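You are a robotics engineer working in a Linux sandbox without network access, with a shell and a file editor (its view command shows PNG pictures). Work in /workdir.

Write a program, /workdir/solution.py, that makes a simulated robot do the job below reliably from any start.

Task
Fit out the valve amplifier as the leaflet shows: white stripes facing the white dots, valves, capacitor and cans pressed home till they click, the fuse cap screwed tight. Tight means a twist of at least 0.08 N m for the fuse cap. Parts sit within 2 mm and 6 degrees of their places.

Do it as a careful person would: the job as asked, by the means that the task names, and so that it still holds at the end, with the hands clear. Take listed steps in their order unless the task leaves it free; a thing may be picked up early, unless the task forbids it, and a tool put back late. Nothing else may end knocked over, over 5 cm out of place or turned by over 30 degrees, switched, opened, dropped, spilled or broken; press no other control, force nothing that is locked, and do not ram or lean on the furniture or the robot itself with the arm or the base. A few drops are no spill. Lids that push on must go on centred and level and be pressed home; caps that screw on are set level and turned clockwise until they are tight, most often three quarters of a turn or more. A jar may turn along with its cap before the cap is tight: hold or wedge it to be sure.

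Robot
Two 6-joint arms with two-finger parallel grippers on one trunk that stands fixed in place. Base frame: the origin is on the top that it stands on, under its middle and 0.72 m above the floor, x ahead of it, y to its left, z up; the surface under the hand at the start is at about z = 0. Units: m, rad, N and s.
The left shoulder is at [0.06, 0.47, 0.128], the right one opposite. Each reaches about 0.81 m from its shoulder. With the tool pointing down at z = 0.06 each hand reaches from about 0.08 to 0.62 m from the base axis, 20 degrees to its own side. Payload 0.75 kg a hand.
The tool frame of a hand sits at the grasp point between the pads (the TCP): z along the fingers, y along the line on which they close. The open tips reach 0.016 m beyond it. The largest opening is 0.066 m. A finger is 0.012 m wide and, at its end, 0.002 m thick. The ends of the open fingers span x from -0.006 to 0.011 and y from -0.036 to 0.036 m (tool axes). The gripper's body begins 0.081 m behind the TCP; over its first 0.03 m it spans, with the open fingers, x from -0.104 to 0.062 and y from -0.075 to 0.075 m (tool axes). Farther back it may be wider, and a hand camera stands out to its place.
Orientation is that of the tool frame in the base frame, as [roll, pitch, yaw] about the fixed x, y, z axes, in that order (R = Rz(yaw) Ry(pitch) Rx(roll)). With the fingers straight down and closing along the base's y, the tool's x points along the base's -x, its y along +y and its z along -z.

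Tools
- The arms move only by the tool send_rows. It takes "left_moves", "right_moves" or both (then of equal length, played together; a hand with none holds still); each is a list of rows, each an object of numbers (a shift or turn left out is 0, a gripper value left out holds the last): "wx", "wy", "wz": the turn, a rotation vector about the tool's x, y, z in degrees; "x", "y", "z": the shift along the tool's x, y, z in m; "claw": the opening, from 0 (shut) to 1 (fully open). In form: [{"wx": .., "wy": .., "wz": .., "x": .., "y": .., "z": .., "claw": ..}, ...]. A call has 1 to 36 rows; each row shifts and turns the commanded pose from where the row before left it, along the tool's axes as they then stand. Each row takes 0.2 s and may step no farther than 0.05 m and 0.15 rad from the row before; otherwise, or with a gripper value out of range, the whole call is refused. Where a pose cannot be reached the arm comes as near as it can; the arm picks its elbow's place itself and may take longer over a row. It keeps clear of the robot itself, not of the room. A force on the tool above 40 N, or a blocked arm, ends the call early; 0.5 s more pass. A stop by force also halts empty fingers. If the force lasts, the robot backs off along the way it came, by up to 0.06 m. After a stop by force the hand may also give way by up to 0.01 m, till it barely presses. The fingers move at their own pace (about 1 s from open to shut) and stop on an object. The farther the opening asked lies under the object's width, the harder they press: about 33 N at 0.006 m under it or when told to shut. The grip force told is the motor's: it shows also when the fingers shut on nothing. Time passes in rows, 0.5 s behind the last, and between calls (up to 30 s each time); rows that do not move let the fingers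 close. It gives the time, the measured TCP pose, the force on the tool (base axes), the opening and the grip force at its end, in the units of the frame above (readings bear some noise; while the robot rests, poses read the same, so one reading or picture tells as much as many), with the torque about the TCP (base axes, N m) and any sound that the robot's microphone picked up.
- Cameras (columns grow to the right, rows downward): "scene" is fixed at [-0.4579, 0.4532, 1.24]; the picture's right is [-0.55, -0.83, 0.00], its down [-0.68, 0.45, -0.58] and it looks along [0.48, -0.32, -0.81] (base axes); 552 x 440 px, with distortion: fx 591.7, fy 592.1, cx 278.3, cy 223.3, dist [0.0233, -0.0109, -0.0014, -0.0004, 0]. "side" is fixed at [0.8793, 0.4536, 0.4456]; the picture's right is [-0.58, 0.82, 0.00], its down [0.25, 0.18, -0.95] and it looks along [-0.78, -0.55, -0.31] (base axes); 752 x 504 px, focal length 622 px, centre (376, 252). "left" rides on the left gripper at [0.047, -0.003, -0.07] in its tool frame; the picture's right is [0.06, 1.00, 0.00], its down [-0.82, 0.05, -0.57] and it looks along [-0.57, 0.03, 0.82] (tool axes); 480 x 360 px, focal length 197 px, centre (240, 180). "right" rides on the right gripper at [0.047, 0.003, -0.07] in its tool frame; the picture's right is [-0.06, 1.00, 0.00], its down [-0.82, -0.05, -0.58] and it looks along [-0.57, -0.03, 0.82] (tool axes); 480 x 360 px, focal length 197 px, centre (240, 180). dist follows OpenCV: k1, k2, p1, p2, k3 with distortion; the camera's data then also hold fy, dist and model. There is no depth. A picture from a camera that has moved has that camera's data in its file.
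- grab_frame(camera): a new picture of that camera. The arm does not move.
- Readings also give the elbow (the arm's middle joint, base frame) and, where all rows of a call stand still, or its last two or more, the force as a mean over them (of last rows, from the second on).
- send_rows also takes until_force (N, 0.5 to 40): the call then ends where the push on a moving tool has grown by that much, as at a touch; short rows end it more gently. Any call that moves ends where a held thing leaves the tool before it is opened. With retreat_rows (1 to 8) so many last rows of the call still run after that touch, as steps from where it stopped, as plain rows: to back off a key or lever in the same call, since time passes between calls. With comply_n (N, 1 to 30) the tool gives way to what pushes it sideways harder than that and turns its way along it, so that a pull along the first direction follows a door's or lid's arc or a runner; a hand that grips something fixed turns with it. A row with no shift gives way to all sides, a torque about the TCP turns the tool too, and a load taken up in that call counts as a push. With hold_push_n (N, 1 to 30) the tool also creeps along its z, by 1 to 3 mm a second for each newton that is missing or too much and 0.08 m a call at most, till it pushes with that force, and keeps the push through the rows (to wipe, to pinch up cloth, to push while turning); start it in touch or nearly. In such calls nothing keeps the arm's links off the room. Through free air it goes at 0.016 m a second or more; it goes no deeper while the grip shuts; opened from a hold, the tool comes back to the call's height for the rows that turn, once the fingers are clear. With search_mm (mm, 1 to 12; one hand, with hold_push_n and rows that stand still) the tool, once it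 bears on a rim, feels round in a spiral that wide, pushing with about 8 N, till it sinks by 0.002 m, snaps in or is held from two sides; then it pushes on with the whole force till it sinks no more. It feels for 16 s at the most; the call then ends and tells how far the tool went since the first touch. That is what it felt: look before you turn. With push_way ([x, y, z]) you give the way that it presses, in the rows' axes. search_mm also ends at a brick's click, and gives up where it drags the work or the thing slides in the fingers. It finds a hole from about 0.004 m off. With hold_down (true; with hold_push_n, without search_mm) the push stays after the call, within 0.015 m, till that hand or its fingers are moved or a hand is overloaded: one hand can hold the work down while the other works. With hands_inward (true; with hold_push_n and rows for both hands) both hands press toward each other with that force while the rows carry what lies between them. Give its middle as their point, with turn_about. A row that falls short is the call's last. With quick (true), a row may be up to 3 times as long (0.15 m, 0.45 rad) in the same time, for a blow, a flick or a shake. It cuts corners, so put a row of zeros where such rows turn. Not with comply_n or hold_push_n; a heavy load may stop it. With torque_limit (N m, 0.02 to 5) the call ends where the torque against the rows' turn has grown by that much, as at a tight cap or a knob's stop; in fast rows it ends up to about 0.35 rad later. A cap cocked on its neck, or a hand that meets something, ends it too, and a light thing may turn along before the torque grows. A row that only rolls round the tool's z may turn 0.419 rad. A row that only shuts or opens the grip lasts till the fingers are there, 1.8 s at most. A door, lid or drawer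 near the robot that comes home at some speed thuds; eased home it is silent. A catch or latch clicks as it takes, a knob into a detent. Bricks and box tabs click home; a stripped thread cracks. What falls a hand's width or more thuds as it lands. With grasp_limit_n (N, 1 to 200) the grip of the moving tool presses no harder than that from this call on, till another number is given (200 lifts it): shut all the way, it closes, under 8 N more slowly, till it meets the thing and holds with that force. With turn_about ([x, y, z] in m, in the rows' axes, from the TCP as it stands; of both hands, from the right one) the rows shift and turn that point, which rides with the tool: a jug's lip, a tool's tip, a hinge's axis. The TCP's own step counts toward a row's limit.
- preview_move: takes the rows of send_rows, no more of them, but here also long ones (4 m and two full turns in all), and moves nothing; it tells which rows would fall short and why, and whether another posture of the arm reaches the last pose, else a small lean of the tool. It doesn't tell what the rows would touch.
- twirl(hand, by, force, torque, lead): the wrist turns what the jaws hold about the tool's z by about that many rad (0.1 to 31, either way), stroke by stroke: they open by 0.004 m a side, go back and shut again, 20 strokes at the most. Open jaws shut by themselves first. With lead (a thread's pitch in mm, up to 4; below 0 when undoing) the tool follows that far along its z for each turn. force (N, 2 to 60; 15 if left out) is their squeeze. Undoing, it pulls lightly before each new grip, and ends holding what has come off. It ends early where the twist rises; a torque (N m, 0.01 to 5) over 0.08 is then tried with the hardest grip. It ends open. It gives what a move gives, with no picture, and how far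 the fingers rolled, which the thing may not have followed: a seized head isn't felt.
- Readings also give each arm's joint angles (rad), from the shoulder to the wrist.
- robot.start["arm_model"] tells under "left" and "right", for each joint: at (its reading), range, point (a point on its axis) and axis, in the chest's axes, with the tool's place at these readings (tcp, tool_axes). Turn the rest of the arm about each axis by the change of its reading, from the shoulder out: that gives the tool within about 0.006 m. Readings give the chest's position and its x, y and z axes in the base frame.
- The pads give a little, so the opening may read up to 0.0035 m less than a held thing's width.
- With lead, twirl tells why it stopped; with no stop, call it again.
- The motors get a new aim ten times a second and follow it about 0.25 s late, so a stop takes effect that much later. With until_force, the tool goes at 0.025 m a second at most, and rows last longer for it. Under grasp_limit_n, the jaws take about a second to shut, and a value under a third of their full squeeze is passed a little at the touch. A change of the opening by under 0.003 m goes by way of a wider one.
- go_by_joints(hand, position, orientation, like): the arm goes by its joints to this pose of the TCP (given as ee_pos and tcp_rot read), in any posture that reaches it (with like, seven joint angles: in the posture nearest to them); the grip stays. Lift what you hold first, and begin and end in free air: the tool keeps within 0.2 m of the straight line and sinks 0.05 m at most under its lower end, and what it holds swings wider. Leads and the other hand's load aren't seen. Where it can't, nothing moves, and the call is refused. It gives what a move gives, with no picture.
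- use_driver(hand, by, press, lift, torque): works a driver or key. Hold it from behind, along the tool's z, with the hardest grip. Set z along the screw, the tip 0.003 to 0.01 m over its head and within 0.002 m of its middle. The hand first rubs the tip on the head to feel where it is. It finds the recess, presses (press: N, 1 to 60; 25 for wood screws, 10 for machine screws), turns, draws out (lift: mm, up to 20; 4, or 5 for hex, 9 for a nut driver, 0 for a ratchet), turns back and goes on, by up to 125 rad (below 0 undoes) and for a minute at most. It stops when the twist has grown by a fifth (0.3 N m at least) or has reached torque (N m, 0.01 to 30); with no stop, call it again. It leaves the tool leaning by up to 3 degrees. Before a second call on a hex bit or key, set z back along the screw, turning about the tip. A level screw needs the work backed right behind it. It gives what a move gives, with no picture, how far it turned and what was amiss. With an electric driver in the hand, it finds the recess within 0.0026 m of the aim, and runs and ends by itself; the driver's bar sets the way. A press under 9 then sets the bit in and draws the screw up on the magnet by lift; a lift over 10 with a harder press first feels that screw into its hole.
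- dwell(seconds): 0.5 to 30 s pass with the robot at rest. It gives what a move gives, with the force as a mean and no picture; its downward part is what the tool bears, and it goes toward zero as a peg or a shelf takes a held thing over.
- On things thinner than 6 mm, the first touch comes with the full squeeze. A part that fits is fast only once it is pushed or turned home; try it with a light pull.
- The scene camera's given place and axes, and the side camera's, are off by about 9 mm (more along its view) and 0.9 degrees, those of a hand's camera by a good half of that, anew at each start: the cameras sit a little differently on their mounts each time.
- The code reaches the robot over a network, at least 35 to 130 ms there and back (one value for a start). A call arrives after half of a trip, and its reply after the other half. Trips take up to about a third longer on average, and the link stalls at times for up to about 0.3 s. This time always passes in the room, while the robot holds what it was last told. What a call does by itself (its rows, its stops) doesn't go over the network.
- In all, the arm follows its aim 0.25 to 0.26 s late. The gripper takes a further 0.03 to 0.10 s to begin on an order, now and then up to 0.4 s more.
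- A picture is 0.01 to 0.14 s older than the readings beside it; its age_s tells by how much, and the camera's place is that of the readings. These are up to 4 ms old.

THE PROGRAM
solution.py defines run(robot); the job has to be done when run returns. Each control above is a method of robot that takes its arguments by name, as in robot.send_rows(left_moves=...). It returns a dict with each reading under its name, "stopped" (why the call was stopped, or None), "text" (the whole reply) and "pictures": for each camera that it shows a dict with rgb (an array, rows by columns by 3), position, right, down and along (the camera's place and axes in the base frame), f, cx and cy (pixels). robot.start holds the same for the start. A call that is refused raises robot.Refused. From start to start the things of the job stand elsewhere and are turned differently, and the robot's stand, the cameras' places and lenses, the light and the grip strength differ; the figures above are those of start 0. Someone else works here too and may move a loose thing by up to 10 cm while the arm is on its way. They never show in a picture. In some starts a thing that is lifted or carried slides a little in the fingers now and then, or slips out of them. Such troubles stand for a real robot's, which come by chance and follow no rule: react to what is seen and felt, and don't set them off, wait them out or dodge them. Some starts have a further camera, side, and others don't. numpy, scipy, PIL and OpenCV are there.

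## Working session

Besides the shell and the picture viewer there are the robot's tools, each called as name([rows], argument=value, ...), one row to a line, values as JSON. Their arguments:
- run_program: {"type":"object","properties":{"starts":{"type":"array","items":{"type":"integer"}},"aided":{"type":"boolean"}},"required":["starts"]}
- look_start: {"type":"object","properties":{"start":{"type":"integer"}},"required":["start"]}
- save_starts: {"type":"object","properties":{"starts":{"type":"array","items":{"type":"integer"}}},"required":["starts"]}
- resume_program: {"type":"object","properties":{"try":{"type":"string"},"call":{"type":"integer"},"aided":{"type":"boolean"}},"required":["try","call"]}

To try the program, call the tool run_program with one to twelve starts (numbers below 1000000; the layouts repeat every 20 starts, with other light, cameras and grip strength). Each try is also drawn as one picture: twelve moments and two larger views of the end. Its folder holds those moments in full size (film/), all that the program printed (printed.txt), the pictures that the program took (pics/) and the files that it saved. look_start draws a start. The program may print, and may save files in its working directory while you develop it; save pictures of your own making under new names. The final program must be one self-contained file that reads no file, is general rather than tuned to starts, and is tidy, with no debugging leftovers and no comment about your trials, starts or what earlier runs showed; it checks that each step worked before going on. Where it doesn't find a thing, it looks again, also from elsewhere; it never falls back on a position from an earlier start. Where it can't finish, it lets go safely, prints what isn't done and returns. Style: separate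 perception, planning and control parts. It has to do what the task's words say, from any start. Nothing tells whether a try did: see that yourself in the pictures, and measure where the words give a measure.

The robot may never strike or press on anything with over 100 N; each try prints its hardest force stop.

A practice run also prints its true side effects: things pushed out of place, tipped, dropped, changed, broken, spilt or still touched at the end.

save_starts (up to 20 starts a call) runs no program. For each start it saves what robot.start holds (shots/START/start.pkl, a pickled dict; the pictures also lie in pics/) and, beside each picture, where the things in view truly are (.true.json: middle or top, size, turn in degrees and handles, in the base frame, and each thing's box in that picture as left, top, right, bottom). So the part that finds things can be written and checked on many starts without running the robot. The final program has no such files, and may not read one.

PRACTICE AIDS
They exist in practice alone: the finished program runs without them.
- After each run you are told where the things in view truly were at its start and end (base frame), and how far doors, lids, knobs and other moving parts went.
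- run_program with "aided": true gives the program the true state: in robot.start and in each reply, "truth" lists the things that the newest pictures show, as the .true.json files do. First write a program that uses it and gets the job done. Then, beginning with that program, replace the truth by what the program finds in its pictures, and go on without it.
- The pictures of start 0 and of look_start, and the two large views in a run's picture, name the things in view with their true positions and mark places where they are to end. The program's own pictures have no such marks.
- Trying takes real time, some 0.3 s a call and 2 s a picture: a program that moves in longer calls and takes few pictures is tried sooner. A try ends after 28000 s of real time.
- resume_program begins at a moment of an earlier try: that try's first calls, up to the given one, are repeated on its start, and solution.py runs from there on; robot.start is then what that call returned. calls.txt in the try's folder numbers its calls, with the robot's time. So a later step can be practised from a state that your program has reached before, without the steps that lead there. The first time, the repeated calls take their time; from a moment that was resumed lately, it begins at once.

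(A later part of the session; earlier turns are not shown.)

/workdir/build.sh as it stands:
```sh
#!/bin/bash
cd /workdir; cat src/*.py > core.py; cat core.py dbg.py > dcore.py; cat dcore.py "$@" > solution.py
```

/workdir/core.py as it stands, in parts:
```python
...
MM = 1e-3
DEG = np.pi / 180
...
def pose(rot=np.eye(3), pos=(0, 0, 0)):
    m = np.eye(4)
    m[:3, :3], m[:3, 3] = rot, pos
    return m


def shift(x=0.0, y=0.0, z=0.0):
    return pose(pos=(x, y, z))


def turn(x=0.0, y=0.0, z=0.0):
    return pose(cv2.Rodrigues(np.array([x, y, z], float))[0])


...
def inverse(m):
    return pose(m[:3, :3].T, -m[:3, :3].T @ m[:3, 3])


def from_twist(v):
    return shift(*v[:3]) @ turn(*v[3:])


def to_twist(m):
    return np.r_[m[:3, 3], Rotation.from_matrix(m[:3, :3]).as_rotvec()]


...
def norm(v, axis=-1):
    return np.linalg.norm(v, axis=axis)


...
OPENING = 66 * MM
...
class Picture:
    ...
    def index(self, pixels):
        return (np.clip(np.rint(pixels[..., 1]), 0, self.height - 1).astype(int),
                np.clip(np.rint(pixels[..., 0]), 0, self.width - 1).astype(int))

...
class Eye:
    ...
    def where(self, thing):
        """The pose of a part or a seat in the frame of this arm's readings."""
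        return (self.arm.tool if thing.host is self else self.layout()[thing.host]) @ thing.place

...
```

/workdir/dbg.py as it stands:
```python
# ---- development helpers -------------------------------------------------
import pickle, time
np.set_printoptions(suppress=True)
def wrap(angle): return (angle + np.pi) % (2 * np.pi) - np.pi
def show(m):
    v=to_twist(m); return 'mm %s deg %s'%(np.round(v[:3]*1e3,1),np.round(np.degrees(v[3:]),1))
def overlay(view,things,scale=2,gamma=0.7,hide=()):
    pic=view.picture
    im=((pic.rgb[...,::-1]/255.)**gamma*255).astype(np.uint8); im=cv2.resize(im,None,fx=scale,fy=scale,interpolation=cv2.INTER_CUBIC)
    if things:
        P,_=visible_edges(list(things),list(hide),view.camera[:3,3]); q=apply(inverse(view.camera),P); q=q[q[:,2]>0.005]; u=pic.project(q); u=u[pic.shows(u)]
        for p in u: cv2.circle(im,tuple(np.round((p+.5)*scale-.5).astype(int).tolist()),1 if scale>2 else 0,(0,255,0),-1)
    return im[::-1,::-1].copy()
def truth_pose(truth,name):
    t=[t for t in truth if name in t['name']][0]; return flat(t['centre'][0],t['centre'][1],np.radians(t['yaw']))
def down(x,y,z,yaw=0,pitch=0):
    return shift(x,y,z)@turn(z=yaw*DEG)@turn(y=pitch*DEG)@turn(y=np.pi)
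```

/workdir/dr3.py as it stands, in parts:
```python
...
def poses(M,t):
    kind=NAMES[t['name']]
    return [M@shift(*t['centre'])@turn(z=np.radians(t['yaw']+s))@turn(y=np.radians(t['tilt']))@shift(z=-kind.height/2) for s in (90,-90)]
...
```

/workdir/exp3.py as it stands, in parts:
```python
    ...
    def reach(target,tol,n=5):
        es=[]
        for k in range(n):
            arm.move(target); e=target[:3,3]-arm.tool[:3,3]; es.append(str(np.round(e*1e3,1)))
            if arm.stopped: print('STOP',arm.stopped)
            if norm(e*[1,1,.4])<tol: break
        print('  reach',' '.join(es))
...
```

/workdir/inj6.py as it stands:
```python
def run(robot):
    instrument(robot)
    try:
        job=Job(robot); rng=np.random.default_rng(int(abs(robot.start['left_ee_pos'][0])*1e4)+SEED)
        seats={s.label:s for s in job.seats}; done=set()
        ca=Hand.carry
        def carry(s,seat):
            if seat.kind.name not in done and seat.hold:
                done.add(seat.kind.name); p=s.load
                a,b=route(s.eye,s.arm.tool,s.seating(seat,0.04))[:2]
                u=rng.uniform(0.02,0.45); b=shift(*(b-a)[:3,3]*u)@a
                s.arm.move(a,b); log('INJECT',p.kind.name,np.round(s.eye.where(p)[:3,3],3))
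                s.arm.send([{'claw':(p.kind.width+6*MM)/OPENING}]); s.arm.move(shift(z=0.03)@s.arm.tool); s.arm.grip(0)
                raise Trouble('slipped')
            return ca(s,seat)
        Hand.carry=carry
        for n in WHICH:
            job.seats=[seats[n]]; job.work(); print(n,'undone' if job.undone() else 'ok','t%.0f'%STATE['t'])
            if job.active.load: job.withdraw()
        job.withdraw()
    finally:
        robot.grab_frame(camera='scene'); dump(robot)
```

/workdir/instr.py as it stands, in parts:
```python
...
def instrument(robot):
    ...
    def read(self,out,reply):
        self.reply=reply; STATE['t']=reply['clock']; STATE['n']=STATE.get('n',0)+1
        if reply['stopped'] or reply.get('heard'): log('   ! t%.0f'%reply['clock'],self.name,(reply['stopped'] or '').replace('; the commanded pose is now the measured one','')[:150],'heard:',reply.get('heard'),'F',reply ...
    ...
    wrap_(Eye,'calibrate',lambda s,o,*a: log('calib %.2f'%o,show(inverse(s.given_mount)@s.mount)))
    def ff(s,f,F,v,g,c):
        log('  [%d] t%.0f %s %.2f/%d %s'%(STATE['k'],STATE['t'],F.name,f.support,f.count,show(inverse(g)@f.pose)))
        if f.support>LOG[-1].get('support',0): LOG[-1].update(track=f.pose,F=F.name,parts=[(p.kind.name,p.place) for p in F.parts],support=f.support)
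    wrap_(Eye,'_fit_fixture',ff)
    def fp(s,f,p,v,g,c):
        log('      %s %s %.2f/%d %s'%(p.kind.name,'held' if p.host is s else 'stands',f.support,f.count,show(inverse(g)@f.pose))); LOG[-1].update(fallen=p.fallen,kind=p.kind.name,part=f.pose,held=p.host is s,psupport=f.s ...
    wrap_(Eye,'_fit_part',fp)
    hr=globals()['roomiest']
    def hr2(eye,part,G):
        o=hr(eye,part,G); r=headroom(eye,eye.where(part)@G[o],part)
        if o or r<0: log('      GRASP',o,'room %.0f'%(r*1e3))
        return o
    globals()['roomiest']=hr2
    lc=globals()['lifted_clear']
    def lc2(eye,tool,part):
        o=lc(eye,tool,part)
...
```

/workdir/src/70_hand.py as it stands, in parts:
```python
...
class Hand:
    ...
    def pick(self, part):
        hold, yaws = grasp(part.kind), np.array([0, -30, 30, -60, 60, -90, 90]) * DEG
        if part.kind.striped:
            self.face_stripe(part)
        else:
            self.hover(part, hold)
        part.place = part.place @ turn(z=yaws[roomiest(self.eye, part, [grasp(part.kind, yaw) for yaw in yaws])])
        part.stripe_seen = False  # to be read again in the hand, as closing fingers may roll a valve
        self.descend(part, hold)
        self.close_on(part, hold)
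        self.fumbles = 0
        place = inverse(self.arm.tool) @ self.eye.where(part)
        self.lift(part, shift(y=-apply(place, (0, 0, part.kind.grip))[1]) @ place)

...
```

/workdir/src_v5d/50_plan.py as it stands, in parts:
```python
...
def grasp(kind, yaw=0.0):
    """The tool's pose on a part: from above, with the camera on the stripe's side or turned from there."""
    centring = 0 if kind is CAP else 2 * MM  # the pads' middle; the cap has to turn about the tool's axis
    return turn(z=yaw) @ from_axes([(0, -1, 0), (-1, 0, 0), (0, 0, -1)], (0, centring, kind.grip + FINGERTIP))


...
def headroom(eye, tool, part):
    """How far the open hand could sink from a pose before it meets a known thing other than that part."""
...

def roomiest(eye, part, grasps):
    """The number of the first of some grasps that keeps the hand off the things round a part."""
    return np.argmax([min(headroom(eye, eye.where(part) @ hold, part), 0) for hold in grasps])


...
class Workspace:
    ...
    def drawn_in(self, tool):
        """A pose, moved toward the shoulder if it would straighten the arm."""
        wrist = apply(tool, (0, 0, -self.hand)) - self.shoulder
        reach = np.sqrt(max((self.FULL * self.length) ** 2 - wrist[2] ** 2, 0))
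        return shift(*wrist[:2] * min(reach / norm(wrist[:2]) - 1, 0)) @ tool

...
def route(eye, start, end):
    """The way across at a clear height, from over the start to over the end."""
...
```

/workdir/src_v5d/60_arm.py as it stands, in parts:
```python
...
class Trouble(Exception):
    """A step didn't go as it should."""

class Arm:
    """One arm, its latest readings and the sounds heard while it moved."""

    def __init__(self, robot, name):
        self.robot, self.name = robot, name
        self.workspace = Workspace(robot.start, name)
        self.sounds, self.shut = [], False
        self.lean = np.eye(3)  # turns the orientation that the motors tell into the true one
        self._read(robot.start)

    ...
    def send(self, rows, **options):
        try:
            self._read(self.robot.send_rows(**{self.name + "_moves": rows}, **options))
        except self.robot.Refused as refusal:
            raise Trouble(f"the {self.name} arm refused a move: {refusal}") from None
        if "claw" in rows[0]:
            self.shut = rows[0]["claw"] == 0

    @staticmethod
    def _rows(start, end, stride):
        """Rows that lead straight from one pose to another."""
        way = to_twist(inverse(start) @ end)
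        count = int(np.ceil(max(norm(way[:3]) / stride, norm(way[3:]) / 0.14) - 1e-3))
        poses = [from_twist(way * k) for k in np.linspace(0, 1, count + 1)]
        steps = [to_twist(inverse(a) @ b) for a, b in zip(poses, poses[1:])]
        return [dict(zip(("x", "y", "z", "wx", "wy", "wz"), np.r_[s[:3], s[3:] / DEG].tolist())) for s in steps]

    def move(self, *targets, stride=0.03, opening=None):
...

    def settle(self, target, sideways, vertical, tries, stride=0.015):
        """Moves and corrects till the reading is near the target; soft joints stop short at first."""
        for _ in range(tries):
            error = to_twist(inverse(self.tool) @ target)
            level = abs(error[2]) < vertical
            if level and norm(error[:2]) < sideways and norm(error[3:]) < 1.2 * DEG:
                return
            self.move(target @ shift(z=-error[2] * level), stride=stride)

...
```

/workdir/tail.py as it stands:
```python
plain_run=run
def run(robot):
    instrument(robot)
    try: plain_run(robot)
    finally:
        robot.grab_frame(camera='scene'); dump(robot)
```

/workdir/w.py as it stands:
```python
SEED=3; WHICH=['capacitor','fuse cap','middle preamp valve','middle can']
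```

```bash
cd /workdir && python3 - <<'EOF'
def sub(f,a,b,n=1):
    s=open(f).read(); assert s.count(a)==n,(f,a,s.count(a)); open(f,'w').write(s.replace(a,b))
P='src/50_plan.py'; A='src/60_arm.py'; H='src/70_hand.py'; J='src/80_job.py'
s=open(A).read()
a=s.index('    @staticmethod\n    def _rows'); b=s.index('    def settle')
s=s[:a]+'''    def _told(self, where):
        """A pose as the motors would tell it."""
        return pose(self.lean.T @ where[:3, :3], where[:3, 3])

    def _path(self, targets):
        return [self._told(self.tool)] + [self.workspace.drawn_in(self._told(target)) for target in targets]

    def reaches(self, *targets):
        """Whether the arm could go through the targets without meeting its stops or the robot's body."""
        try:
            reply = self.robot.preview_move(**{self.name + "_moves": rows_through(self._path(targets))})
        except self.robot.Refused:
            return False
        return "fall short" not in reply["text"]

    def move(self, *targets, stride=0.03, opening=None):
        """Goes from the pose read through the targets, resting a moment at each."""
        path = self._path(targets)
        rows = [row for a, b in zip(path, path[1:]) for row in straight_rows(a, b, stride) + [{}]]
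        if opening is not None:
            rows[0]["claw"] = min(opening / OPENING, 1.0)
        for k in range(0, len(rows), 36):
            self.send(rows[k:k + 36])
            if self.stopped:
                raise Trouble(self.stopped)
        error = to_twist(inverse(self._told(self.tool)) @ path[-1])
        if norm(error[:3]) > 35 * MM or norm(error[3:]) > 15 * DEG:
            raise Trouble(f"the {self.name} arm doesn't get where it is sent")

'''+s[b:]
s=s.replace('''class Arm:
''','''def rows_through(poses):
    """One row for each step from a pose to the next."""
    steps = [to_twist(inverse(a) @ b) for a, b in zip(poses, poses[1:])]
    return [dict(zip(("x", "y", "z", "wx", "wy", "wz"), np.r_[s[:3], s[3:] / DEG].tolist())) for s in steps]


def straight_rows(start, end, stride):
    """Rows that lead straight from one pose to another."""
    way = to_twist(inverse(start) @ end)
    count = int(np.ceil(max(norm(way[:3]) / stride, norm(way[3:]) / 0.14) - 1e-3))
    return rows_through([from_twist(way * k) for k in np.linspace(0, 1, count + 1)])


class Arm:
''')
open(A,'w').write(s)
sub(P,'''def roomiest(eye, part, grasps):
    """The number of the first of some grasps that keeps the hand off the things round a part."""
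    return np.argmax([min(headroom(eye, eye.where(part) @ hold, part), 0) for hold in grasps])
''','''def choose_grasp(eye, part, grasps):
    """The number of the first of some grasps that keeps the hand off other things and is well in reach."""
    tools = [eye.where(part) @ hold for hold in grasps]
    order = sorted(range(len(tools)), key=lambda k: -min(headroom(eye, tools[k], part), 0))
    in_reach = lambda tool: eye.arm.reaches(*route(eye, eye.arm.tool, tool), shift(z=-8 * MM) @ tool)
    return next((k for k in order if in_reach(tools[k])), order[0])
''')
sub(H,'''        part.place = part.place @ turn(z=yaws[roomiest(self.eye, part, [grasp(part.kind, yaw) for yaw in yaws])])
''','''        choice = choose_grasp(self.eye, part, [grasp(part.kind, yaw) for yaw in yaws])
        part.place = part.place @ turn(z=yaws[choice])
''')
sub(H,'roomiest(','choose_grasp(')
sub('instr.py',"globals()['roomiest']","globals()['choose_grasp']",2)
EOF
./build.sh instr.py tail.py && python3 -c "import solution"; python3 ij.py 040_start4 | grep -v "sighting ev [0-9] \|spot" | cut -c1-130 | head -150
```

```text
##### 040_start4
INJECT capacitor [0.29  0.154 0.14 ]
   ! t76 left  heard: thud F [1.4, -2.1, 2.1] Tz 0.0 w 40.8 p [0.291, 0.1547, 0.1878]
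TROUBLE t80 slipped
== t81 left search capacitor
        T smoothing capacitor [0.286, 0.133, 0.032] yaw -104.0 tilt 42 (91 mm)
        sighting ev 38 sup 0.66 [0.283 0.118 0.027] chassis upright [-0. -0.  1.]
        sighting ev 30 sup 0.58 [0.283 0.121 0.028] large board upright [-0. -0.  1.]
        sighting ev 12 sup 0.46 [0.283 0.102 0.015] chassis fallen [-0.03  1.   -0.03]
        sighting ev 10 sup 0.47 [0.286 0.127 0.018] large board fallen [-0.19 -0.98 -0.1 ]
      RAISED 41
== t105 left pick capacitor
      RAISED 38
      GRASP 3 room 8
TROUBLE t114 the capacitor isn't where it was
== t117 left search capacitor
        sighting ev 16 sup 0.50 [0.288 0.143 0.028] large board upright [-0. -0.  1.]
        sighting ev 15 sup 0.62 [0.284 0.118 0.028] chassis upright [ 0. -0.  1.]
        sighting ev 14 sup 0.52 [0.282 0.109 0.017] chassis fallen [ 0.12  0.98 -0.14]
      RAISED 41
== t141 left pick capacitor
      RAISED 38
      GRASP 3 room 8
TROUBLE t149 the capacitor isn't where it was
== t152 left search capacitor
        sighting ev 20 sup 0.53 [0.288 0.141 0.028] large board upright [-0. -0.  1.]
        sighting ev 14 sup 0.49 [0.282 0.109 0.017] chassis fallen [0.22 0.98 0.  ]
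        sighting ev 13 sup 0.55 [0.284 0.121 0.028] chassis upright [-0. -0.  1.]
        sighting ev 12 sup 0.57 [0.283 0.118 0.028] chassis upright [-0. -0.  1.]
      RAISED 12
        sighting ev 15 sup 0.46 [0.302 0.137 0.017] large board fallen [-0.98  0.02 -0.17]
        sighting ev 13 sup 0.49 [0.291 0.133 0.018] large board fallen [ 0.06  0.99 -0.16]
== t170 left gather capacitor
      GRASP 1 room 5
TROUBLE t197 the capacitor isn't in the fingers
== t200 left search capacitor
        T smoothing capacitor [0.276, 0.135, 0.032] yaw -92.0 tilt 46 (10 mm)
        sighting ev 37 sup 0.64 [0.271 0.123 0.028] chassis upright [-0. -0.  1.]
        sighting ev 14 sup 0.47 [0.261 0.109 0.017] chassis fallen [ 0.45  0.89 -0.02]
      RAISED 13
        sighting ev 20 sup 0.49 [0.271 0.123 0.029] chassis upright [-0.  0.  1.]
        sighting ev 11 sup 0.51 [0.295 0.112 0.075] chassis fallen [-0.1  -0.97 -0.24]
== t226 left pick capacitor
TROUBLE t230 the capacitor isn't where it was
== t233 left search capacitor
        sighting ev 25 sup 0.53 [0.279 0.138 0.017] large board fallen [-0.38 -0.92  0.09]
        sighting ev 15 sup 0.60 [0.271 0.123 0.027] chassis upright [ 0. -0.  1.]
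        sighting ev 14 sup 0.58 [0.272 0.123 0.027] chassis upright [ 0. -0.  1.]
        sighting ev 12 sup 0.65 [ 0.161 -0.047  0.073] chassis fallen [-0.2  -0.98  0.02]
      RAISED 12
        sighting ev 14 sup 0.45 [0.271 0.124 0.027] chassis upright [ 0. -0.  1.]
      RAISED 13
        sighting ev 14 sup 0.58 [0.271 0.119 0.028] chassis upright [0. 0. 1.]
        sighting ev 11 sup 0.51 [0.287 0.152 0.016] large board fallen [-0.55 -0.79  0.28]
      RAISED 41
        sighting ev 20 sup 0.50 [0.271 0.124 0.027] chassis upright [-0.  0.  1.]
== t273 left pick capacitor
      GRASP 3 room 8
   ! t282 left stopped in row 4 (left hand): the force on the tool passed its limit at 48 N (the readings are from after the stop)
TROUBLE t282 stopped in row 4 (left hand): the force on the tool passed its limit at 48 N (the readings are from after the stop); 
== t284 left pick capacitor
TROUBLE t286 the capacitor isn't where it was
== t289 left search capacitor
        sighting ev 24 sup 0.52 [0.279 0.138 0.017] large board fallen [-0.37 -0.92  0.11]
        sighting ev 16 sup 0.49 [0.282 0.146 0.029] large board upright [ 0. -0.  1.]
        sighting ev 13 sup 0.72 [ 0.161 -0.048  0.073] chassis fallen [-0.19 -0.98  0.03]
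        sighting ev 12 sup 0.55 [0.272 0.123 0.027] chassis upright [-0. -0.  1.]
      RAISED 12
        sighting ev 14 sup 0.46 [0.271 0.124 0.027] chassis upright [-0. -0.  1.]
        sighting ev 11 sup 0.46 [0.279 0.134 0.024] large board fallen [ 0.22  0.97 -0.11]
        sighting ev 22 sup 0.65 [0.271 0.122 0.027] chassis upright [ 0. -0.  1.]
        sighting ev 17 sup 0.51 [0.286 0.151 0.017] large board fallen [-0.5  -0.81  0.32]
      RAISED 13
== t328 left pick capacitor
TROUBLE t331 the capacitor isn't where it was
== t331 left pick fuse cap
        T fuse cap [0.253, 0.287, 0.071] yaw -95.0 tilt 0 (49 mm)
INJECT fuse cap [0.245 0.206 0.123]
   ! t354 left  heard: thud F [1.3, -0.2, 1.3] Tz 0.04 w 30.7 p [0.2452, 0.2056, 0.1531]
TROUBLE t357 slipped
== t360 left search fuse cap
        T fuse cap [0.24, 0.202, 0.034] yaw -94.0 tilt 25 (94 mm)
        T ceramic fuse [0.244, 0.206, 0.025] yaw -102.0 tilt 9 (2 mm)
        sighting ev 14 sup 0.61 [0.277 0.142 0.012] large board fallen [ 0.94 -0.32  0.09]
        sighting ev 14 sup 0.62 [0.277 0.141 0.012] large board fallen [-0.95  0.31 -0.08]
        sighting ev 13 sup 0.64 [0.268 0.118 0.011] chassis fallen [ 0.93 -0.35  0.09]
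        sighting ev 11 sup 0.66 [0.309 0.272 0.021] large board fallen [-0.95  0.3  -0.03]
      RAISED 16
        sighting ev 16 sup 0.65 [0.277 0.137 0.012] large board fallen [ 0.95 -0.25  0.19]
        sighting ev 15 sup 0.63 [0.277 0.138 0.012] large board fallen [-0.95  0.24 -0.19]
== t380 left gather fuse cap
        T smoothing capacitor [0.277, 0.136, 0.031] yaw -91.0 tilt 48 (2 mm)
   ! t387 left stopped in row 3 (left hand): the force on the tool passed its limit at 43 N (the readings are from after the stop)
TROUBLE t387 stopped in row 3 (left hand): the force on the tool passed its limit at 43 N (the readings are from after the stop); 
== t390 left search fuse cap
        sighting ev 12 sup 0.59 [0.263 0.123 0.012] chassis upright [-0.  0.  1.]
        sighting ev 11 sup 0.71 [ 0.166 -0.026  0.067] chassis fallen [-0.99  0.11  0.  ]
        sighting ev 11 sup 0.59 [0.264 0.124 0.012] chassis upright [-0.  0.  1.]
        sighting ev 10 sup 0.70 [ 0.166 -0.028  0.067] chassis fallen [ 1.   -0.09  0.01]
      RAISED 17
        sighting ev 14 sup 0.61 [0.281 0.117 0.014] chassis fallen [ 0.19  0.98 -0.02]
== t411 left gather fuse cap
      GRASP 17 room 32
TROUBLE t432 the fuse cap isn't in the fingers
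== t436 left search fuse cap
        T smoothing capacitor [0.281, 0.135, 0.031] yaw -103.0 tilt 48 (4 mm)
        sighting ev 17 sup 0.67 [0.282 0.121 0.011] chassis fallen [-0.2  -0.98  0.  ]
        sighting ev 17 sup 0.77 [0.291 0.147 0.012] large board fallen [ 0.95 -0.31  0.02]
        sighting ev 14 sup 0.60 [0.279 0.124 0.011] chassis fallen [ 0.39  0.92 -0.02]
        sighting ev 11 sup 0.68 [ 0.167 -0.026  0.067] chassis fallen [-0.99  0.11  0.03]
      RAISED 73
        sighting ev 10 sup 0.55 [0.277 0.12  0.011] chassis upright [-0.  0.  1.]
      RAISED 16
        sighting ev 12 sup 0.74 [0.24 0.21 0.02] large board fallen [-0.3   0.95 -0.01]
        sighting ev 10 sup 0.66 [0.239 0.209 0.021] large board upright [ 0. -0.  1.]
        T smoothing capacitor [0.296, 0.133, 0.027] yaw -151.0 tilt 66 (16 mm)
        sighting ev 16 sup 0.82 [0.292 0.114 0.012] chassis fallen [-1.   -0.02 -0.04]
        sighting ev 14 sup 0.94 [0.292 0.13  0.013] large board fallen [-1.    0.03 -0.06]
        sighting ev 14 sup 0.77 [0.293 0.114 0.012] chassis fallen [1.   0.02 0.04]
        sighting ev 13 sup 0.87 [0.293 0.129 0.012] chassis fallen [ 1.   -0.04  0.06]
      RAISED 73
        sighting ev 12 sup 0.71 [0.306 0.101 0.012] chassis fallen [-0.1   0.99 -0.01]
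        sighting ev 11 sup 0.62 [0.307 0.112 0.012] chassis fallen [ 0.15  0.99 -0.03]
        sighting ev 11 sup 0.61 [0.308 0.112 0.011] chassis fallen [-0.16 -0.99  0.03]
        sighting ev 10 sup 0.59 [0.288 0.11  0.067] chassis fallen [-0.97 -0.18 -0.15]
      RAISED 43
        sighting ev 14 sup 0.61 [0.297 0.121 0.011] chassis fallen [-0.97 -0.12 -0.21]
== t491 left gather fuse cap
      GRASP 1 room -77
TROUBLE t491 the hand has no room round the fuse cap
== t495 left search fuse cap
        sighting ev 14 sup 0.76 [0.317 0.095 0.068] chassis fallen [-0.35 -0.94  0.03]
        sighting ev 11 sup 0.71 [0.324 0.093 0.068] chassis fallen [ 0.31  0.95 -0.03]
        sighting ev 10 sup 0.55 [0.233 0.112 0.068] chassis fallen [ 0.06  1.   -0.01]
      RAISED 73
      RAISED 17
        sighting ev 12 sup 0.66 [0.294 0.134 0.012] large board fallen [ 1.   -0.01  0.06]
        sighting ev 12 sup 0.83 [0.294 0.148 0.012] large board fallen [-1.    0.04 -0.04]
        sighting ev 11 sup 0.73 [0.239 0.209 0.02 ] large board fallen [-0.32  0.95 -0.05]
        sighting ev 11 sup 0.70 [0.293 0.149 0.012] large board fallen [ 0.16 -0.98 -0.08]
      RAISED 44
        sighting ev 13 sup 0.58 [0.296 0.133 0.013] large board fallen [ 0.99 -0.01  0.12]
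        sighting ev 11 sup 0.56 [0.296 0.138 0.013] large board fallen [-0.99 -0.05 -0.11]
== t527 left gather fuse cap
      GRASP 38 room 7
        T smoothing capacitor [0.3, 0.132, 0.028] yaw -166.0 tilt 71 (4 mm)
   ! t545 left stopped in row 2 (left hand): the force on the tool passed its limit at 42 N (the readings are from after the stop)
TROUBLE t545 stopped in row 2 (left hand): the force on the tool passed its limit at 42 N (the readings are from after the stop); 
== t547 left search fuse cap
        T smoothing capacitor [0.304, 0.13, 0.027] yaw -178.0 tilt 78 (5 mm)
```

```bash
cd /workdir && grep -n "choose_grasp\|def reaches" src/*.py && ./build.sh instr.py tail.py && python3 -c "import solution" && cp -r src src_v5e
```

```text
src/50_plan.py:90:def choose_grasp(eye, part, grasps):
src/60_arm.py:69:    def reaches(self, *targets):
src/70_hand.py:221:        choice = choose_grasp(self.eye, part, [grasp(part.kind, yaw) for yaw in yaws])
src/70_hand.py:243:        choice = choose_grasp(self.eye, part, grasps)
```

run_program(starts=[15,521035,532045,543060,554083,565102])

```text
start 15: the program ran to its end; ended at 820 s after 650 calls; force stops 0; side effects: none; picture: runs/042_start15/film.png
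truly, at the start (base frame, m): amplifier chassis middle [0.227, -0.082, 0.058], turned -89.0 degrees; ceramic fuse middle [0.187, 0.15, 0.025], turned -90.0 degrees; rectifier valve middle [0.323, 0.229, 0.059], turned -50.0 degrees; output valve middle [0.323, 0.149, 0.056], turned -145.0 degrees; output valve middle [0.255, 0.229, 0.056], turned -65.0 degrees; smoothing capacitor middle [0.255, 0.149, 0.038], turned -90.0 degrees; fuse cap middle [0.187, 0.23, 0.022], turned -90.0 degrees; preamp valve middle [0.212, -0.331, 0.037], turned -109.0 degrees; preamp valve middle [0.275, -0.352, 0.037], turned -109.0 degrees; preamp valve middle [0.337, -0.373, 0.037], turned -109.0 degrees; screening can middle [0.191, -0.396, 0.041], turned -109.0 degrees; screening can middle [0.253, -0.417, 0.041], turned -109.0 degrees; screening can middle [0.316, -0.438, 0.041], turned -109.0 degrees; amplifier leaflet middle [0.53, -0.445, 0.133], turned -92.0 degrees; large valve board middle [0.255, 0.189, 0.012], turned -90.0 degrees; small valve board middle [0.264, -0.384, 0.009], turned -109.0 degrees
truly, at the end (base frame, m): amplifier chassis middle [0.227, -0.082, 0.058], turned -89.0 degrees; ceramic fuse middle [0.187, 0.044, 0.072], turned -89.0 degrees; rectifier valve middle [0.266, -0.025, 0.106], turned -89.0 degrees; output valve middle [0.267, -0.081, 0.103], turned -89.0 degrees; output valve middle [0.268, -0.137, 0.103], turned -89.0 degrees; smoothing capacitor middle [0.188, -0.018, 0.085], turned -59.0 degrees; fuse cap middle [0.187, 0.044, 0.08], turned -87.0 degrees; preamp valve middle [0.189, -0.082, 0.086], turned -89.0 degrees; preamp valve middle [0.19, -0.138, 0.086], turned -89.0 degrees; preamp valve middle [0.19, -0.194, 0.086], turned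 -88.0 degrees; screening can middle [0.189, -0.082, 0.088], turned -119.0 degrees; screening can middle [0.19, -0.138, 0.088], turned -89.0 degrees; screening can middle [0.19, -0.194, 0.088], turned -88.0 degrees; small valve board middle [0.259, -0.387, 0.009], turned -107.0 degrees; large valve board middle [0.255, 0.191, 0.012], turned -90.0 degrees; amplifier leaflet middle [0.53, -0.445, 0.133], turned -92.0 degrees
The amplifier is fitted out.

start 521035: the program ran to its end; ended at 789 s after 640 calls; force stops 0; side effects: none; picture: runs/042_start521035/film.png
truly, at the start (base frame, m): amplifier chassis middle [0.227, -0.082, 0.058], turned -89.0 degrees; ceramic fuse middle [0.187, 0.15, 0.025], turned -90.0 degrees; rectifier valve middle [0.323, 0.229, 0.059], turned -50.0 degrees; output valve middle [0.323, 0.149, 0.056], turned -145.0 degrees; output valve middle [0.255, 0.229, 0.056], turned -65.0 degrees; smoothing capacitor middle [0.255, 0.149, 0.038], turned -90.0 degrees; fuse cap middle [0.187, 0.23, 0.022], turned -90.0 degrees; preamp valve middle [0.212, -0.331, 0.037], turned -109.0 degrees; preamp valve middle [0.275, -0.352, 0.037], turned -109.0 degrees; preamp valve middle [0.337, -0.373, 0.037], turned -109.0 degrees; screening can middle [0.191, -0.396, 0.041], turned -109.0 degrees; screening can middle [0.253, -0.417, 0.041], turned -109.0 degrees; screening can middle [0.316, -0.438, 0.041], turned -109.0 degrees; small valve board middle [0.264, -0.384, 0.009], turned -109.0 degrees; amplifier leaflet middle [0.53, -0.445, 0.133], turned -92.0 degrees; large valve board middle [0.255, 0.189, 0.012], turned -90.0 degrees
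truly, at the end (base frame, m): amplifier chassis middle [0.227, -0.082, 0.058], turned -89.0 degrees; ceramic fuse middle [0.187, 0.044, 0.072], turned -89.0 degrees; rectifier valve middle [0.266, -0.025, 0.106], turned -89.0 degrees; output valve middle [0.267, -0.081, 0.103], turned -90.0 degrees; output valve middle [0.268, -0.137, 0.103], turned -89.0 degrees; smoothing capacitor middle [0.188, -0.018, 0.085], turned -56.0 degrees; fuse cap middle [0.187, 0.044, 0.08], turned -86.0 degrees; preamp valve middle [0.189, -0.082, 0.086], turned -89.0 degrees; preamp valve middle [0.19, -0.138, 0.086], turned -89.0 degrees; preamp valve middle [0.19, -0.194, 0.086], turned -88.0 degrees; screening can middle [0.189, -0.082, 0.088], turned -119.0 degrees; screening can middle [0.19, -0.138, 0.088], turned -89.0 degrees; screening can middle [0.19, -0.194, 0.088], turned -81.0 degrees; small valve board middle [0.26, -0.386, 0.009], turned -108.0 degrees; large valve board middle [0.255, 0.189, 0.012], turned -90.0 degrees; amplifier leaflet middle [0.53, -0.445, 0.133], turned -92.0 degrees
The amplifier is fitted out.

start 532045: the program ran to its end; ended at 861 s after 648 calls; force stops 0; side effects: none; picture: runs/042_start532045/film.png
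truly, at the start (base frame, m): amplifier chassis middle [0.238, -0.092, 0.058], turned -92.0 degrees; ceramic fuse middle [0.192, 0.14, 0.025], turned -90.0 degrees; rectifier valve middle [0.328, 0.22, 0.059], turned -50.0 degrees; output valve middle [0.328, 0.14, 0.056], turned -145.0 degrees; output valve middle [0.26, 0.22, 0.056], turned -65.0 degrees; smoothing capacitor middle [0.26, 0.14, 0.038], turned -90.0 degrees; fuse cap middle [0.192, 0.22, 0.022], turned -90.0 degrees; preamp valve middle [0.21, -0.343, 0.037], turned -100.0 degrees; preamp valve middle [0.275, -0.354, 0.037], turned -100.0 degrees; preamp valve middle [0.34, -0.365, 0.037], turned -100.0 degrees; screening can middle [0.199, -0.41, 0.041], turned -100.0 degrees; screening can middle [0.264, -0.421, 0.041], turned -100.0 degrees; screening can middle [0.329, -0.432, 0.041], turned -100.0 degrees; large valve board middle [0.26, 0.18, 0.012], turned -90.0 degrees; small valve board middle [0.27, -0.387, 0.009], turned -100.0 degrees; amplifier leaflet middle [0.519, -0.45, 0.133], turned -87.0 degrees
truly, at the end (base frame, m): amplifier chassis middle [0.238, -0.092, 0.058], turned -92.0 degrees; ceramic fuse middle [0.204, 0.035, 0.072], turned -92.0 degrees; rectifier valve middle [0.279, -0.037, 0.106], turned -92.0 degrees; output valve middle [0.278, -0.093, 0.103], turned -92.0 degrees; output valve middle [0.276, -0.149, 0.103], turned -92.0 degrees; smoothing capacitor middle [0.202, -0.027, 0.085], turned -92.0 degrees; fuse cap middle [0.204, 0.035, 0.08], turned -89.0 degrees; preamp valve middle [0.2, -0.091, 0.086], turned -91.0 degrees; preamp valve middle [0.198, -0.147, 0.086], turned -92.0 degrees; preamp valve middle [0.197, -0.203, 0.086], turned -92.0 degrees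; screening can middle [0.2, -0.091, 0.088], turned -92.0 degrees; screening can middle [0.198, -0.147, 0.088], turned -92.0 degrees; screening can middle [0.197, -0.203, 0.088], turned -91.0 degrees; small valve board middle [0.266, -0.389, 0.009], turned -98.0 degrees; large valve board middle [0.258, 0.181, 0.012], turned -90.0 degrees; amplifier leaflet middle [0.519, -0.45, 0.133], turned -87.0 degrees
The amplifier is fitted out.

start 543060: the program ran to its end; ended at 701 s after 559 calls; force stops 0; side effects: none; picture: runs/042_start543060/film.png
truly, at the start (base frame, m): amplifier chassis middle [0.189, -0.002, 0.058], turned -98.0 degrees; ceramic fuse middle [0.142, 0.24, 0.025], turned -90.0 degrees; rectifier valve middle [0.278, 0.32, 0.059], turned -50.0 degrees; output valve middle [0.278, 0.24, 0.056], turned -145.0 degrees; output valve middle [0.21, 0.32, 0.056], turned -65.0 degrees; smoothing capacitor middle [0.21, 0.24, 0.038], turned -90.0 degrees; fuse cap middle [0.142, 0.32, 0.022], turned -90.0 degrees; preamp valve middle [0.147, -0.245, 0.037], turned -87.0 degrees; preamp valve middle [0.212, -0.241, 0.037], turned -87.0 degrees; preamp valve middle [0.278, -0.238, 0.037], turned -87.0 degrees; screening can middle [0.15, -0.313, 0.041], turned -87.0 degrees; screening can middle [0.216, -0.309, 0.041], turned -87.0 degrees; screening can middle [0.282, -0.306, 0.041], turned -87.0 degrees; amplifier leaflet middle [0.453, -0.352, 0.133], turned -86.0 degrees; small valve board middle [0.214, -0.275, 0.009], turned -87.0 degrees; large valve board middle [0.21, 0.28, 0.012], turned -90.0 degrees
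truly, at the end (base frame, m): amplifier chassis middle [0.189, -0.002, 0.058], turned -98.0 degrees; ceramic fuse middle [0.169, 0.128, 0.072], turned -98.0 degrees; rectifier valve middle [0.236, 0.048, 0.106], turned -98.0 degrees; output valve middle [0.228, -0.008, 0.103], turned -98.0 degrees; output valve middle [0.22, -0.063, 0.103], turned -99.0 degrees; smoothing capacitor middle [0.161, 0.067, 0.085], turned -98.0 degrees; fuse cap middle [0.169, 0.128, 0.08], turned -95.0 degrees; preamp valve middle [0.151, 0.004, 0.086], turned -98.0 degrees; preamp valve middle [0.143, -0.052, 0.086], turned -98.0 degrees; preamp valve middle [0.135, -0.107, 0.086], turned -98.0 degrees; screening can middle [0.151, 0.004, 0.088], turned -99.0 degrees; screening can middle [0.143, -0.052, 0.088], turned -98.0 degrees; screening can middle [0.135, -0.107, 0.088], turned -98.0 degrees; large valve board middle [0.207, 0.282, 0.012], turned -89.0 degrees; small valve board middle [0.213, -0.279, 0.009], turned -86.0 degrees; amplifier leaflet middle [0.453, -0.352, 0.133], turned -86.0 degrees
The amplifier is fitted out.

start 554083: the program ran to its end; ended at 701 s after 560 calls; force stops 0; side effects: none; picture: runs/042_start554083/film.png
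truly, at the start (base frame, m): amplifier chassis middle [0.172, -0.006, 0.058], turned -81.0 degrees; ceramic fuse middle [0.177, 0.256, 0.025], turned -94.0 degrees; rectifier valve middle [0.319, 0.325, 0.059], turned -54.0 degrees; output valve middle [0.313, 0.245, 0.056], turned -149.0 degrees; output valve middle [0.251, 0.33, 0.056], turned -69.0 degrees; smoothing capacitor middle [0.245, 0.25, 0.038], turned -94.0 degrees; fuse cap middle [0.183, 0.335, 0.022], turned -94.0 degrees; preamp valve middle [0.194, -0.236, 0.037], turned -90.0 degrees; preamp valve middle [0.26, -0.236, 0.037], turned -90.0 degrees; preamp valve middle [0.326, -0.236, 0.037], turned -90.0 degrees; screening can middle [0.194, -0.304, 0.041], turned -90.0 degrees; screening can middle [0.26, -0.304, 0.041], turned -90.0 degrees; screening can middle [0.326, -0.304, 0.041], turned -90.0 degrees; large valve board middle [0.248, 0.29, 0.012], turned -94.0 degrees; small valve board middle [0.26, -0.27, 0.009], turned -90.0 degrees
truly, at the end (base frame, m): amplifier chassis middle [0.172, -0.006, 0.058], turned -81.0 degrees; ceramic fuse middle [0.116, 0.113, 0.072], turned -81.0 degrees; rectifier valve middle [0.203, 0.056, 0.106], turned -81.0 degrees; output valve middle [0.212, 0.0, 0.103], turned -81.0 degrees; output valve middle [0.22, -0.055, 0.103], turned -81.0 degrees; smoothing capacitor middle [0.125, 0.052, 0.085], turned -82.0 degrees; fuse cap middle [0.115, 0.113, 0.08], turned -78.0 degrees; preamp valve middle [0.135, -0.012, 0.086], turned -81.0 degrees; preamp valve middle [0.143, -0.067, 0.086], turned -81.0 degrees; preamp valve middle [0.152, -0.122, 0.086], turned -81.0 degrees; screening can middle [0.135, -0.012, 0.088], turned -81.0 degrees;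 screening can middle [0.143, -0.067, 0.088], turned -81.0 degrees; screening can middle [0.152, -0.122, 0.088], turned -80.0 degrees; small valve board middle [0.259, -0.272, 0.009], turned -90.0 degrees; large valve board middle [0.247, 0.292, 0.012], turned -94.0 degrees; amplifier leaflet middle [0.504, -0.467, 0.133], turned -94.0 degrees
The amplifier is fitted out.

start 565102: the program ran to its end; ended at 872 s after 652 calls; force stops 0; side effects: none; picture: runs/042_start565102/film.png
truly, at the start (base frame, m): amplifier chassis middle [0.242, -0.094, 0.058], turned -96.0 degrees; ceramic fuse middle [0.183, 0.137, 0.025], turned -90.0 degrees; rectifier valve middle [0.32, 0.216, 0.059], turned -50.0 degrees; output valve middle [0.319, 0.136, 0.056], turned -145.0 degrees; output valve middle [0.252, 0.216, 0.056], turned -65.0 degrees; smoothing capacitor middle [0.251, 0.136, 0.038], turned -90.0 degrees; fuse cap middle [0.184, 0.217, 0.022], turned -90.0 degrees; preamp valve middle [0.196, -0.343, 0.037], turned -86.0 degrees; preamp valve middle [0.261, -0.338, 0.037], turned -86.0 degrees; preamp valve middle [0.327, -0.333, 0.037], turned -86.0 degrees; screening can middle [0.201, -0.411, 0.041], turned -86.0 degrees; screening can middle [0.266, -0.406, 0.041], turned -86.0 degrees; screening can middle [0.332, -0.401, 0.041], turned -86.0 degrees; small valve board middle [0.264, -0.372, 0.009], turned -86.0 degrees; amplifier leaflet middle [0.509, -0.442, 0.133], turned -85.0 degrees; large valve board middle [0.251, 0.176, 0.012], turned -90.0 degrees
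truly, at the end (base frame, m): amplifier chassis middle [0.242, -0.094, 0.058], turned -96.0 degrees; rectifier valve middle [0.288, -0.042, 0.106], turned -96.0 degrees; output valve middle [0.281, -0.098, 0.103], turned -96.0 degrees; output valve middle [0.275, -0.154, 0.103], turned -96.0 degrees; smoothing capacitor middle [0.211, -0.026, 0.085], turned -96.0 degrees; fuse cap middle [0.218, 0.036, 0.08], turned -94.0 degrees; preamp valve middle [0.204, -0.089, 0.086], turned -96.0 degrees; preamp valve middle [0.198, -0.145, 0.086], turned -96.0 degrees; preamp valve middle [0.192, -0.201, 0.086], turned -87.0 degrees; screening can middle [0.204, -0.089, 0.088], turned -96.0 degrees; screening can middle [0.198, -0.145, 0.088], turned -96.0 degrees; screening can middle [0.192, -0.201, 0.088], turned -91.0 degrees; small valve board middle [0.261, -0.374, 0.009], turned -85.0 degrees; large valve board middle [0.249, 0.177, 0.012], turned -90.0 degrees; amplifier leaflet middle [0.509, -0.442, 0.133], turned -85.0 degrees
Setback: stopped in row 7 (left hand): the held thing left the tool; the commanded pose is now the measured one.
Setback: stopped in row 7 (left hand): the held thing left the tool; the commanded pose is now the measured one.
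The amplifier is fitted out.
```

```bash
cd /workdir; grep -B4 "GRASP" runs/042_*/log.txt | grep "GRASP\|==" | cut -c1-120; grep -v "step" runs/042_start565102/log.txt | grep -B10 -A14 "TROUBLE" | cut -c1-190; sed -n '/carry fuse$/,/pick fuse cap/p' runs/042_start565102/log.txt | grep -v step | cut -c1-140
```

```text
runs/042_start15/log.txt-== t325 right let_go output valve
runs/042_start15/log.txt-== t332 left pick capacitor
runs/042_start15/log.txt:      GRASP 1 room 24
runs/042_start15/log.txt-== t669 right let_go preamp valve
runs/042_start15/log.txt-== t674 right pick can
runs/042_start15/log.txt:      GRASP 2 room 129
runs/042_start521035/log.txt-== t312 right let_go output valve
runs/042_start521035/log.txt-== t318 left pick capacitor
runs/042_start521035/log.txt:      GRASP 1 room 24
runs/042_start521035/log.txt-== t641 right let_go preamp valve
runs/042_start521035/log.txt-== t646 right pick can
runs/042_start521035/log.txt:      GRASP 2 room 129
== t49 left pick rectifier
  [10] t58 large board 0.79/385 mm [-0.6 -0.7  0. ] deg [-0.1  0.1 -0.1]
      rectifier stands 0.81/100 mm [0.  0.2 0. ] deg [-0.  0.  0.]
      stripe 39.5 (0.46)
  [11] t64 large board 0.75/249 mm [ 0.4 -0.   0. ] deg [ 0.  -0.1  0.1]
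      rectifier stands 0.66/98 mm [-0.  0.  0.] deg [-0.  0.  0.]
      rectifier held 0.77/90 mm [ 2.8 -0.4 -0. ] deg [ 0.1 -2.7  0. ]
      stripe 4.3 (0.71)
== t75 left carry waiting rectifier
   ! t78 left stopped in row 7 (left hand): the held thing left the tool heard: None F [6.0, -5.5, 3.0] Tz -0.01 w 0.0 p [0.3025, 0.1896, 0.1964]
TROUBLE t78 stopped in row 7 (left hand): the held thing left the tool; the commanded pose is now the measured one
== t78 left recover None
== t79 left search rectifier
  [13] t83 large board 0.69/351 mm [-0.6 -0.  -0.5] deg [ 0.   0.1 -0.1]
      rectifier stands 0.61/95 mm [-0.1  0.7  0. ] deg [ 0. -0. -0.]
== t83 left pick rectifier
  [14] t85 large board 0.77/383 mm [ 0.3 -0.6  0.7] deg [-0.1 -0.1  0.2]
      rectifier stands 0.78/95 mm [-0. -0.  0.] deg [-0.  0.  0.]
      stripe 46.3 (0.47)
  [15] t91 large board 0.67/240 mm [ 0.   0.5 -0.7] deg [ 0.5 -0.1  0.1]
      rectifier stands 0.60/90 mm [-0.2  0.3  0. ] deg [-0.  0. -0.]
      rectifier held 0.77/91 mm [ 0.4 -1.   1.5] deg [-0.2 -0.4  0. ]
      stripe 7.0 (0.69)
== t103 left carry waiting rectifier
  [17] t107 chassis 0.85/174 mm [ 0.5 -4.  -0.2] deg [-0.3  0.3  0. ]
--
== t175 left pick output valve
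  [26] t178 large board 0.81/413 mm [0.5 0.9 0.1] deg [ 0.  -0.1 -0. ]
      output valve stands 0.72/100 mm [-0.  -0.2  0. ] deg [-0.  0. -0.]
      stripe -51.8 (0.19)
  [27] t182 large board 0.78/226 mm [-0.5  0.5  0.5] deg [-0.1 -0.2 -0.2]
      output valve stands 0.70/92 mm [-0.   0.1  0. ] deg [ 0. -0. -0.]
      output valve held 0.79/83 mm [-0.1  0.9  0.7] deg [ 1.2  0.2 -0. ]
      stripe -3.9 (0.47)
== t196 left carry waiting output valve
   ! t198 left stopped in row 7 (left hand): the held thing left the tool heard: None F [5.1, -4.8, 2.8] Tz -0.03 w 0.0 p [0.3028, 0.1186, 0.2117]
TROUBLE t198 stopped in row 7 (left hand): the held thing left the tool; the commanded pose is now the measured one
== t198 left recover None
== t200 left search output valve
  [29] t204 large board 0.73/382 mm [-0.6 -0.2 -0.6] deg [0.1 0.1 0.3]
      output valve stands 0.66/91 mm [ 0.1 -0.9  0. ] deg [-0.  0. -0.]
== t204 left pick output valve
  [30] t206 large board 0.77/394 mm [ 0.7 -0.2  0.4] deg [-0.  -0.   0.1]
      output valve stands 0.71/100 mm [-0.1  0.5  0. ] deg [-0. -0. -0.]
      stripe -20.2 (0.03)
  [31] t209 large board 0.77/421 mm [-0.8 -0.1 -0. ] deg [ 0.   0.2 -0.2]
      output valve stands 0.67/101 mm [ 0.1 -0.   0. ] deg [ 0. -0.  0.]
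      stripe -75.1 (0.43)
  [32] t215 large board 0.78/298 mm [ 0.2  0.5 -0.7] deg [ 0.2 -0.2  0.1]
      output valve stands 0.62/91 mm [ 0.2 -0.1  0. ] deg [-0.  0. -0.]
      output valve held 0.78/85 mm [-0.   0.4  2.2] deg [0.9 0.1 0. ]
== t444 left carry fuse
  [64] t447 chassis 0.67/745 mm [-0.8 -0.8 -0.1] deg [-0.4  0.4 -0.1]
      fuse held 0.93/22 mm [-0.   0.2 -0.2] deg [ 0.4 -0.2  0. ]
== t447 left insert fuse
  [65] t451 chassis 0.63/498 mm [-0.2 -0.2 -0.3] deg [-0.2  0.1  0.2]
      fuse held 0.96/22 mm [ 0.  -0.  -0.1] deg [-0.3  0.1 -0. ]
      foot >feed t451 mm [ 0.1  0.5 29.8] deg [-0.1  0.1 -0.2]
      foot feed> t461 mm [-0.4  0.2  0.7] deg [ 0.  -0.1  0.1]
      foot >press t461 mm [-0.4  0.2  0.7] deg [ 0.  -0.1  0.1]
      foot press> t466 mm [ 0.   0.3 -1.4] deg [ 0.2 -0.4  0.1]
  [66] t466 chassis 0.62/238 mm [ 0.1 -0.7 -0. ] deg [-0.  -0.2 -0.2]
      fuse held 0.75/10 mm [-0.2 -0.4  0.1] deg [-0.6  0.1 -0. ]
      foot end t466 mm [ 0.   0.3 -0.9] deg [-0.4 -0.   0.3]
== t466 left let_go fuse
  [67] t471 chassis 0.69/319 mm [ 0.2 -0.4  0. ] deg [-0.2  0.   0.1]
      fuse stands 0.79/24 mm [ 0.  -0.5  0. ] deg [0. 0. 0.]
== t471 left pick fuse cap
```

```bash
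cd /workdir && python3 lv.py 042_start565102 67 71 72 -c 3 -s 1.0 -n
```

```text
(no output)
```

View /workdir/v/a.png

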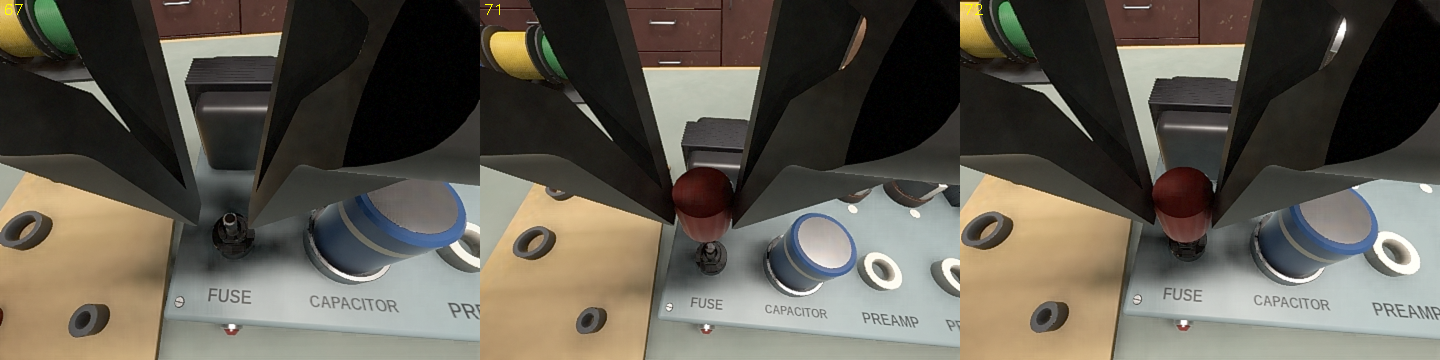

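View /workdir/runs/042_start15/film.png

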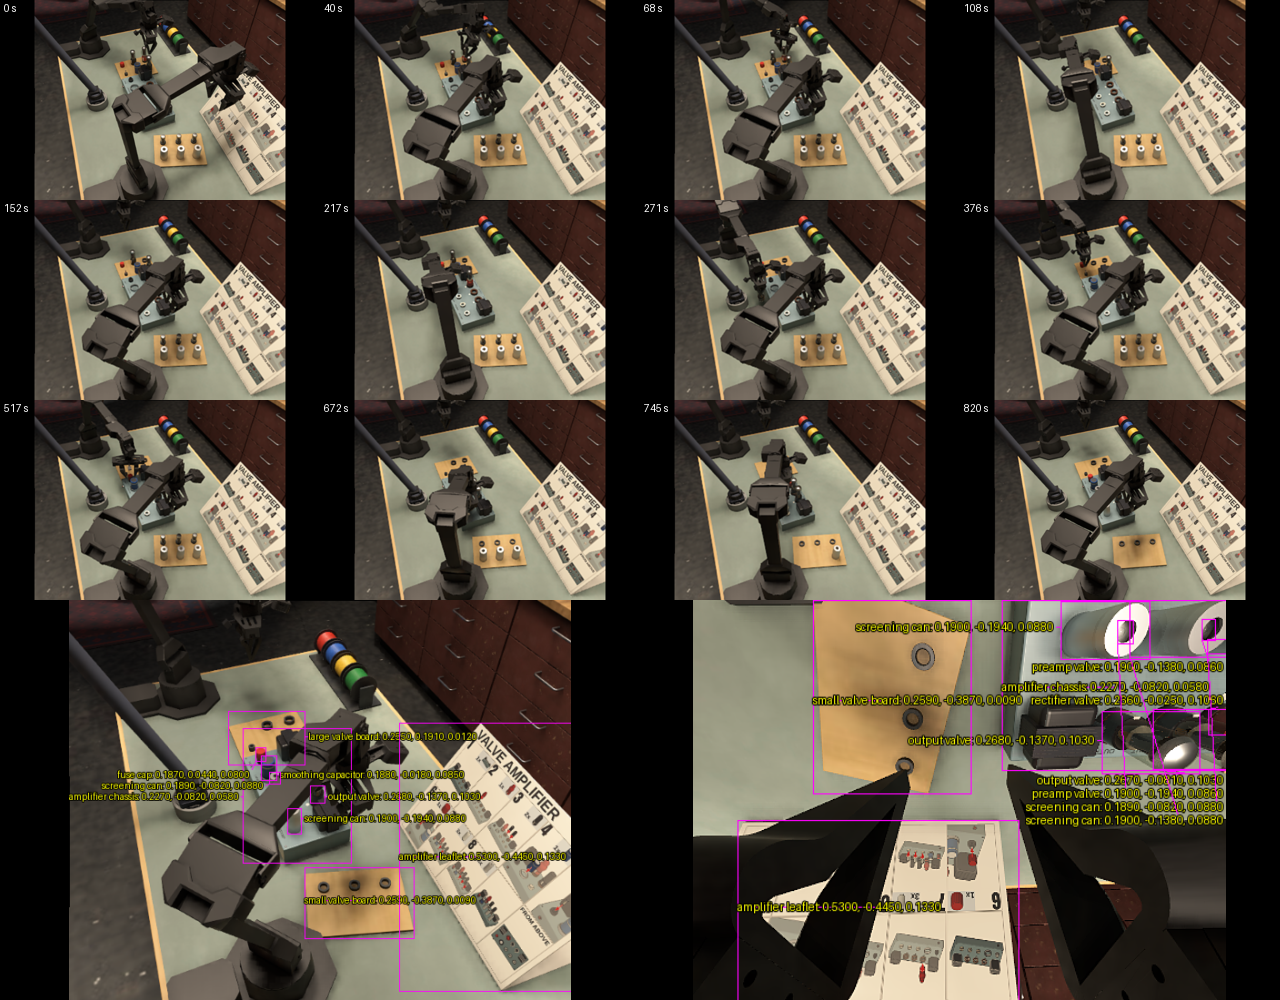

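```bash
cd /workdir && echo "SEED=5; WHICH=['rectifier','middle output valve','right output valve']" > w.py; ./build.sh instr.py w.py inj6.py && python3 -c "import solution"
```

```text
(no output)
```

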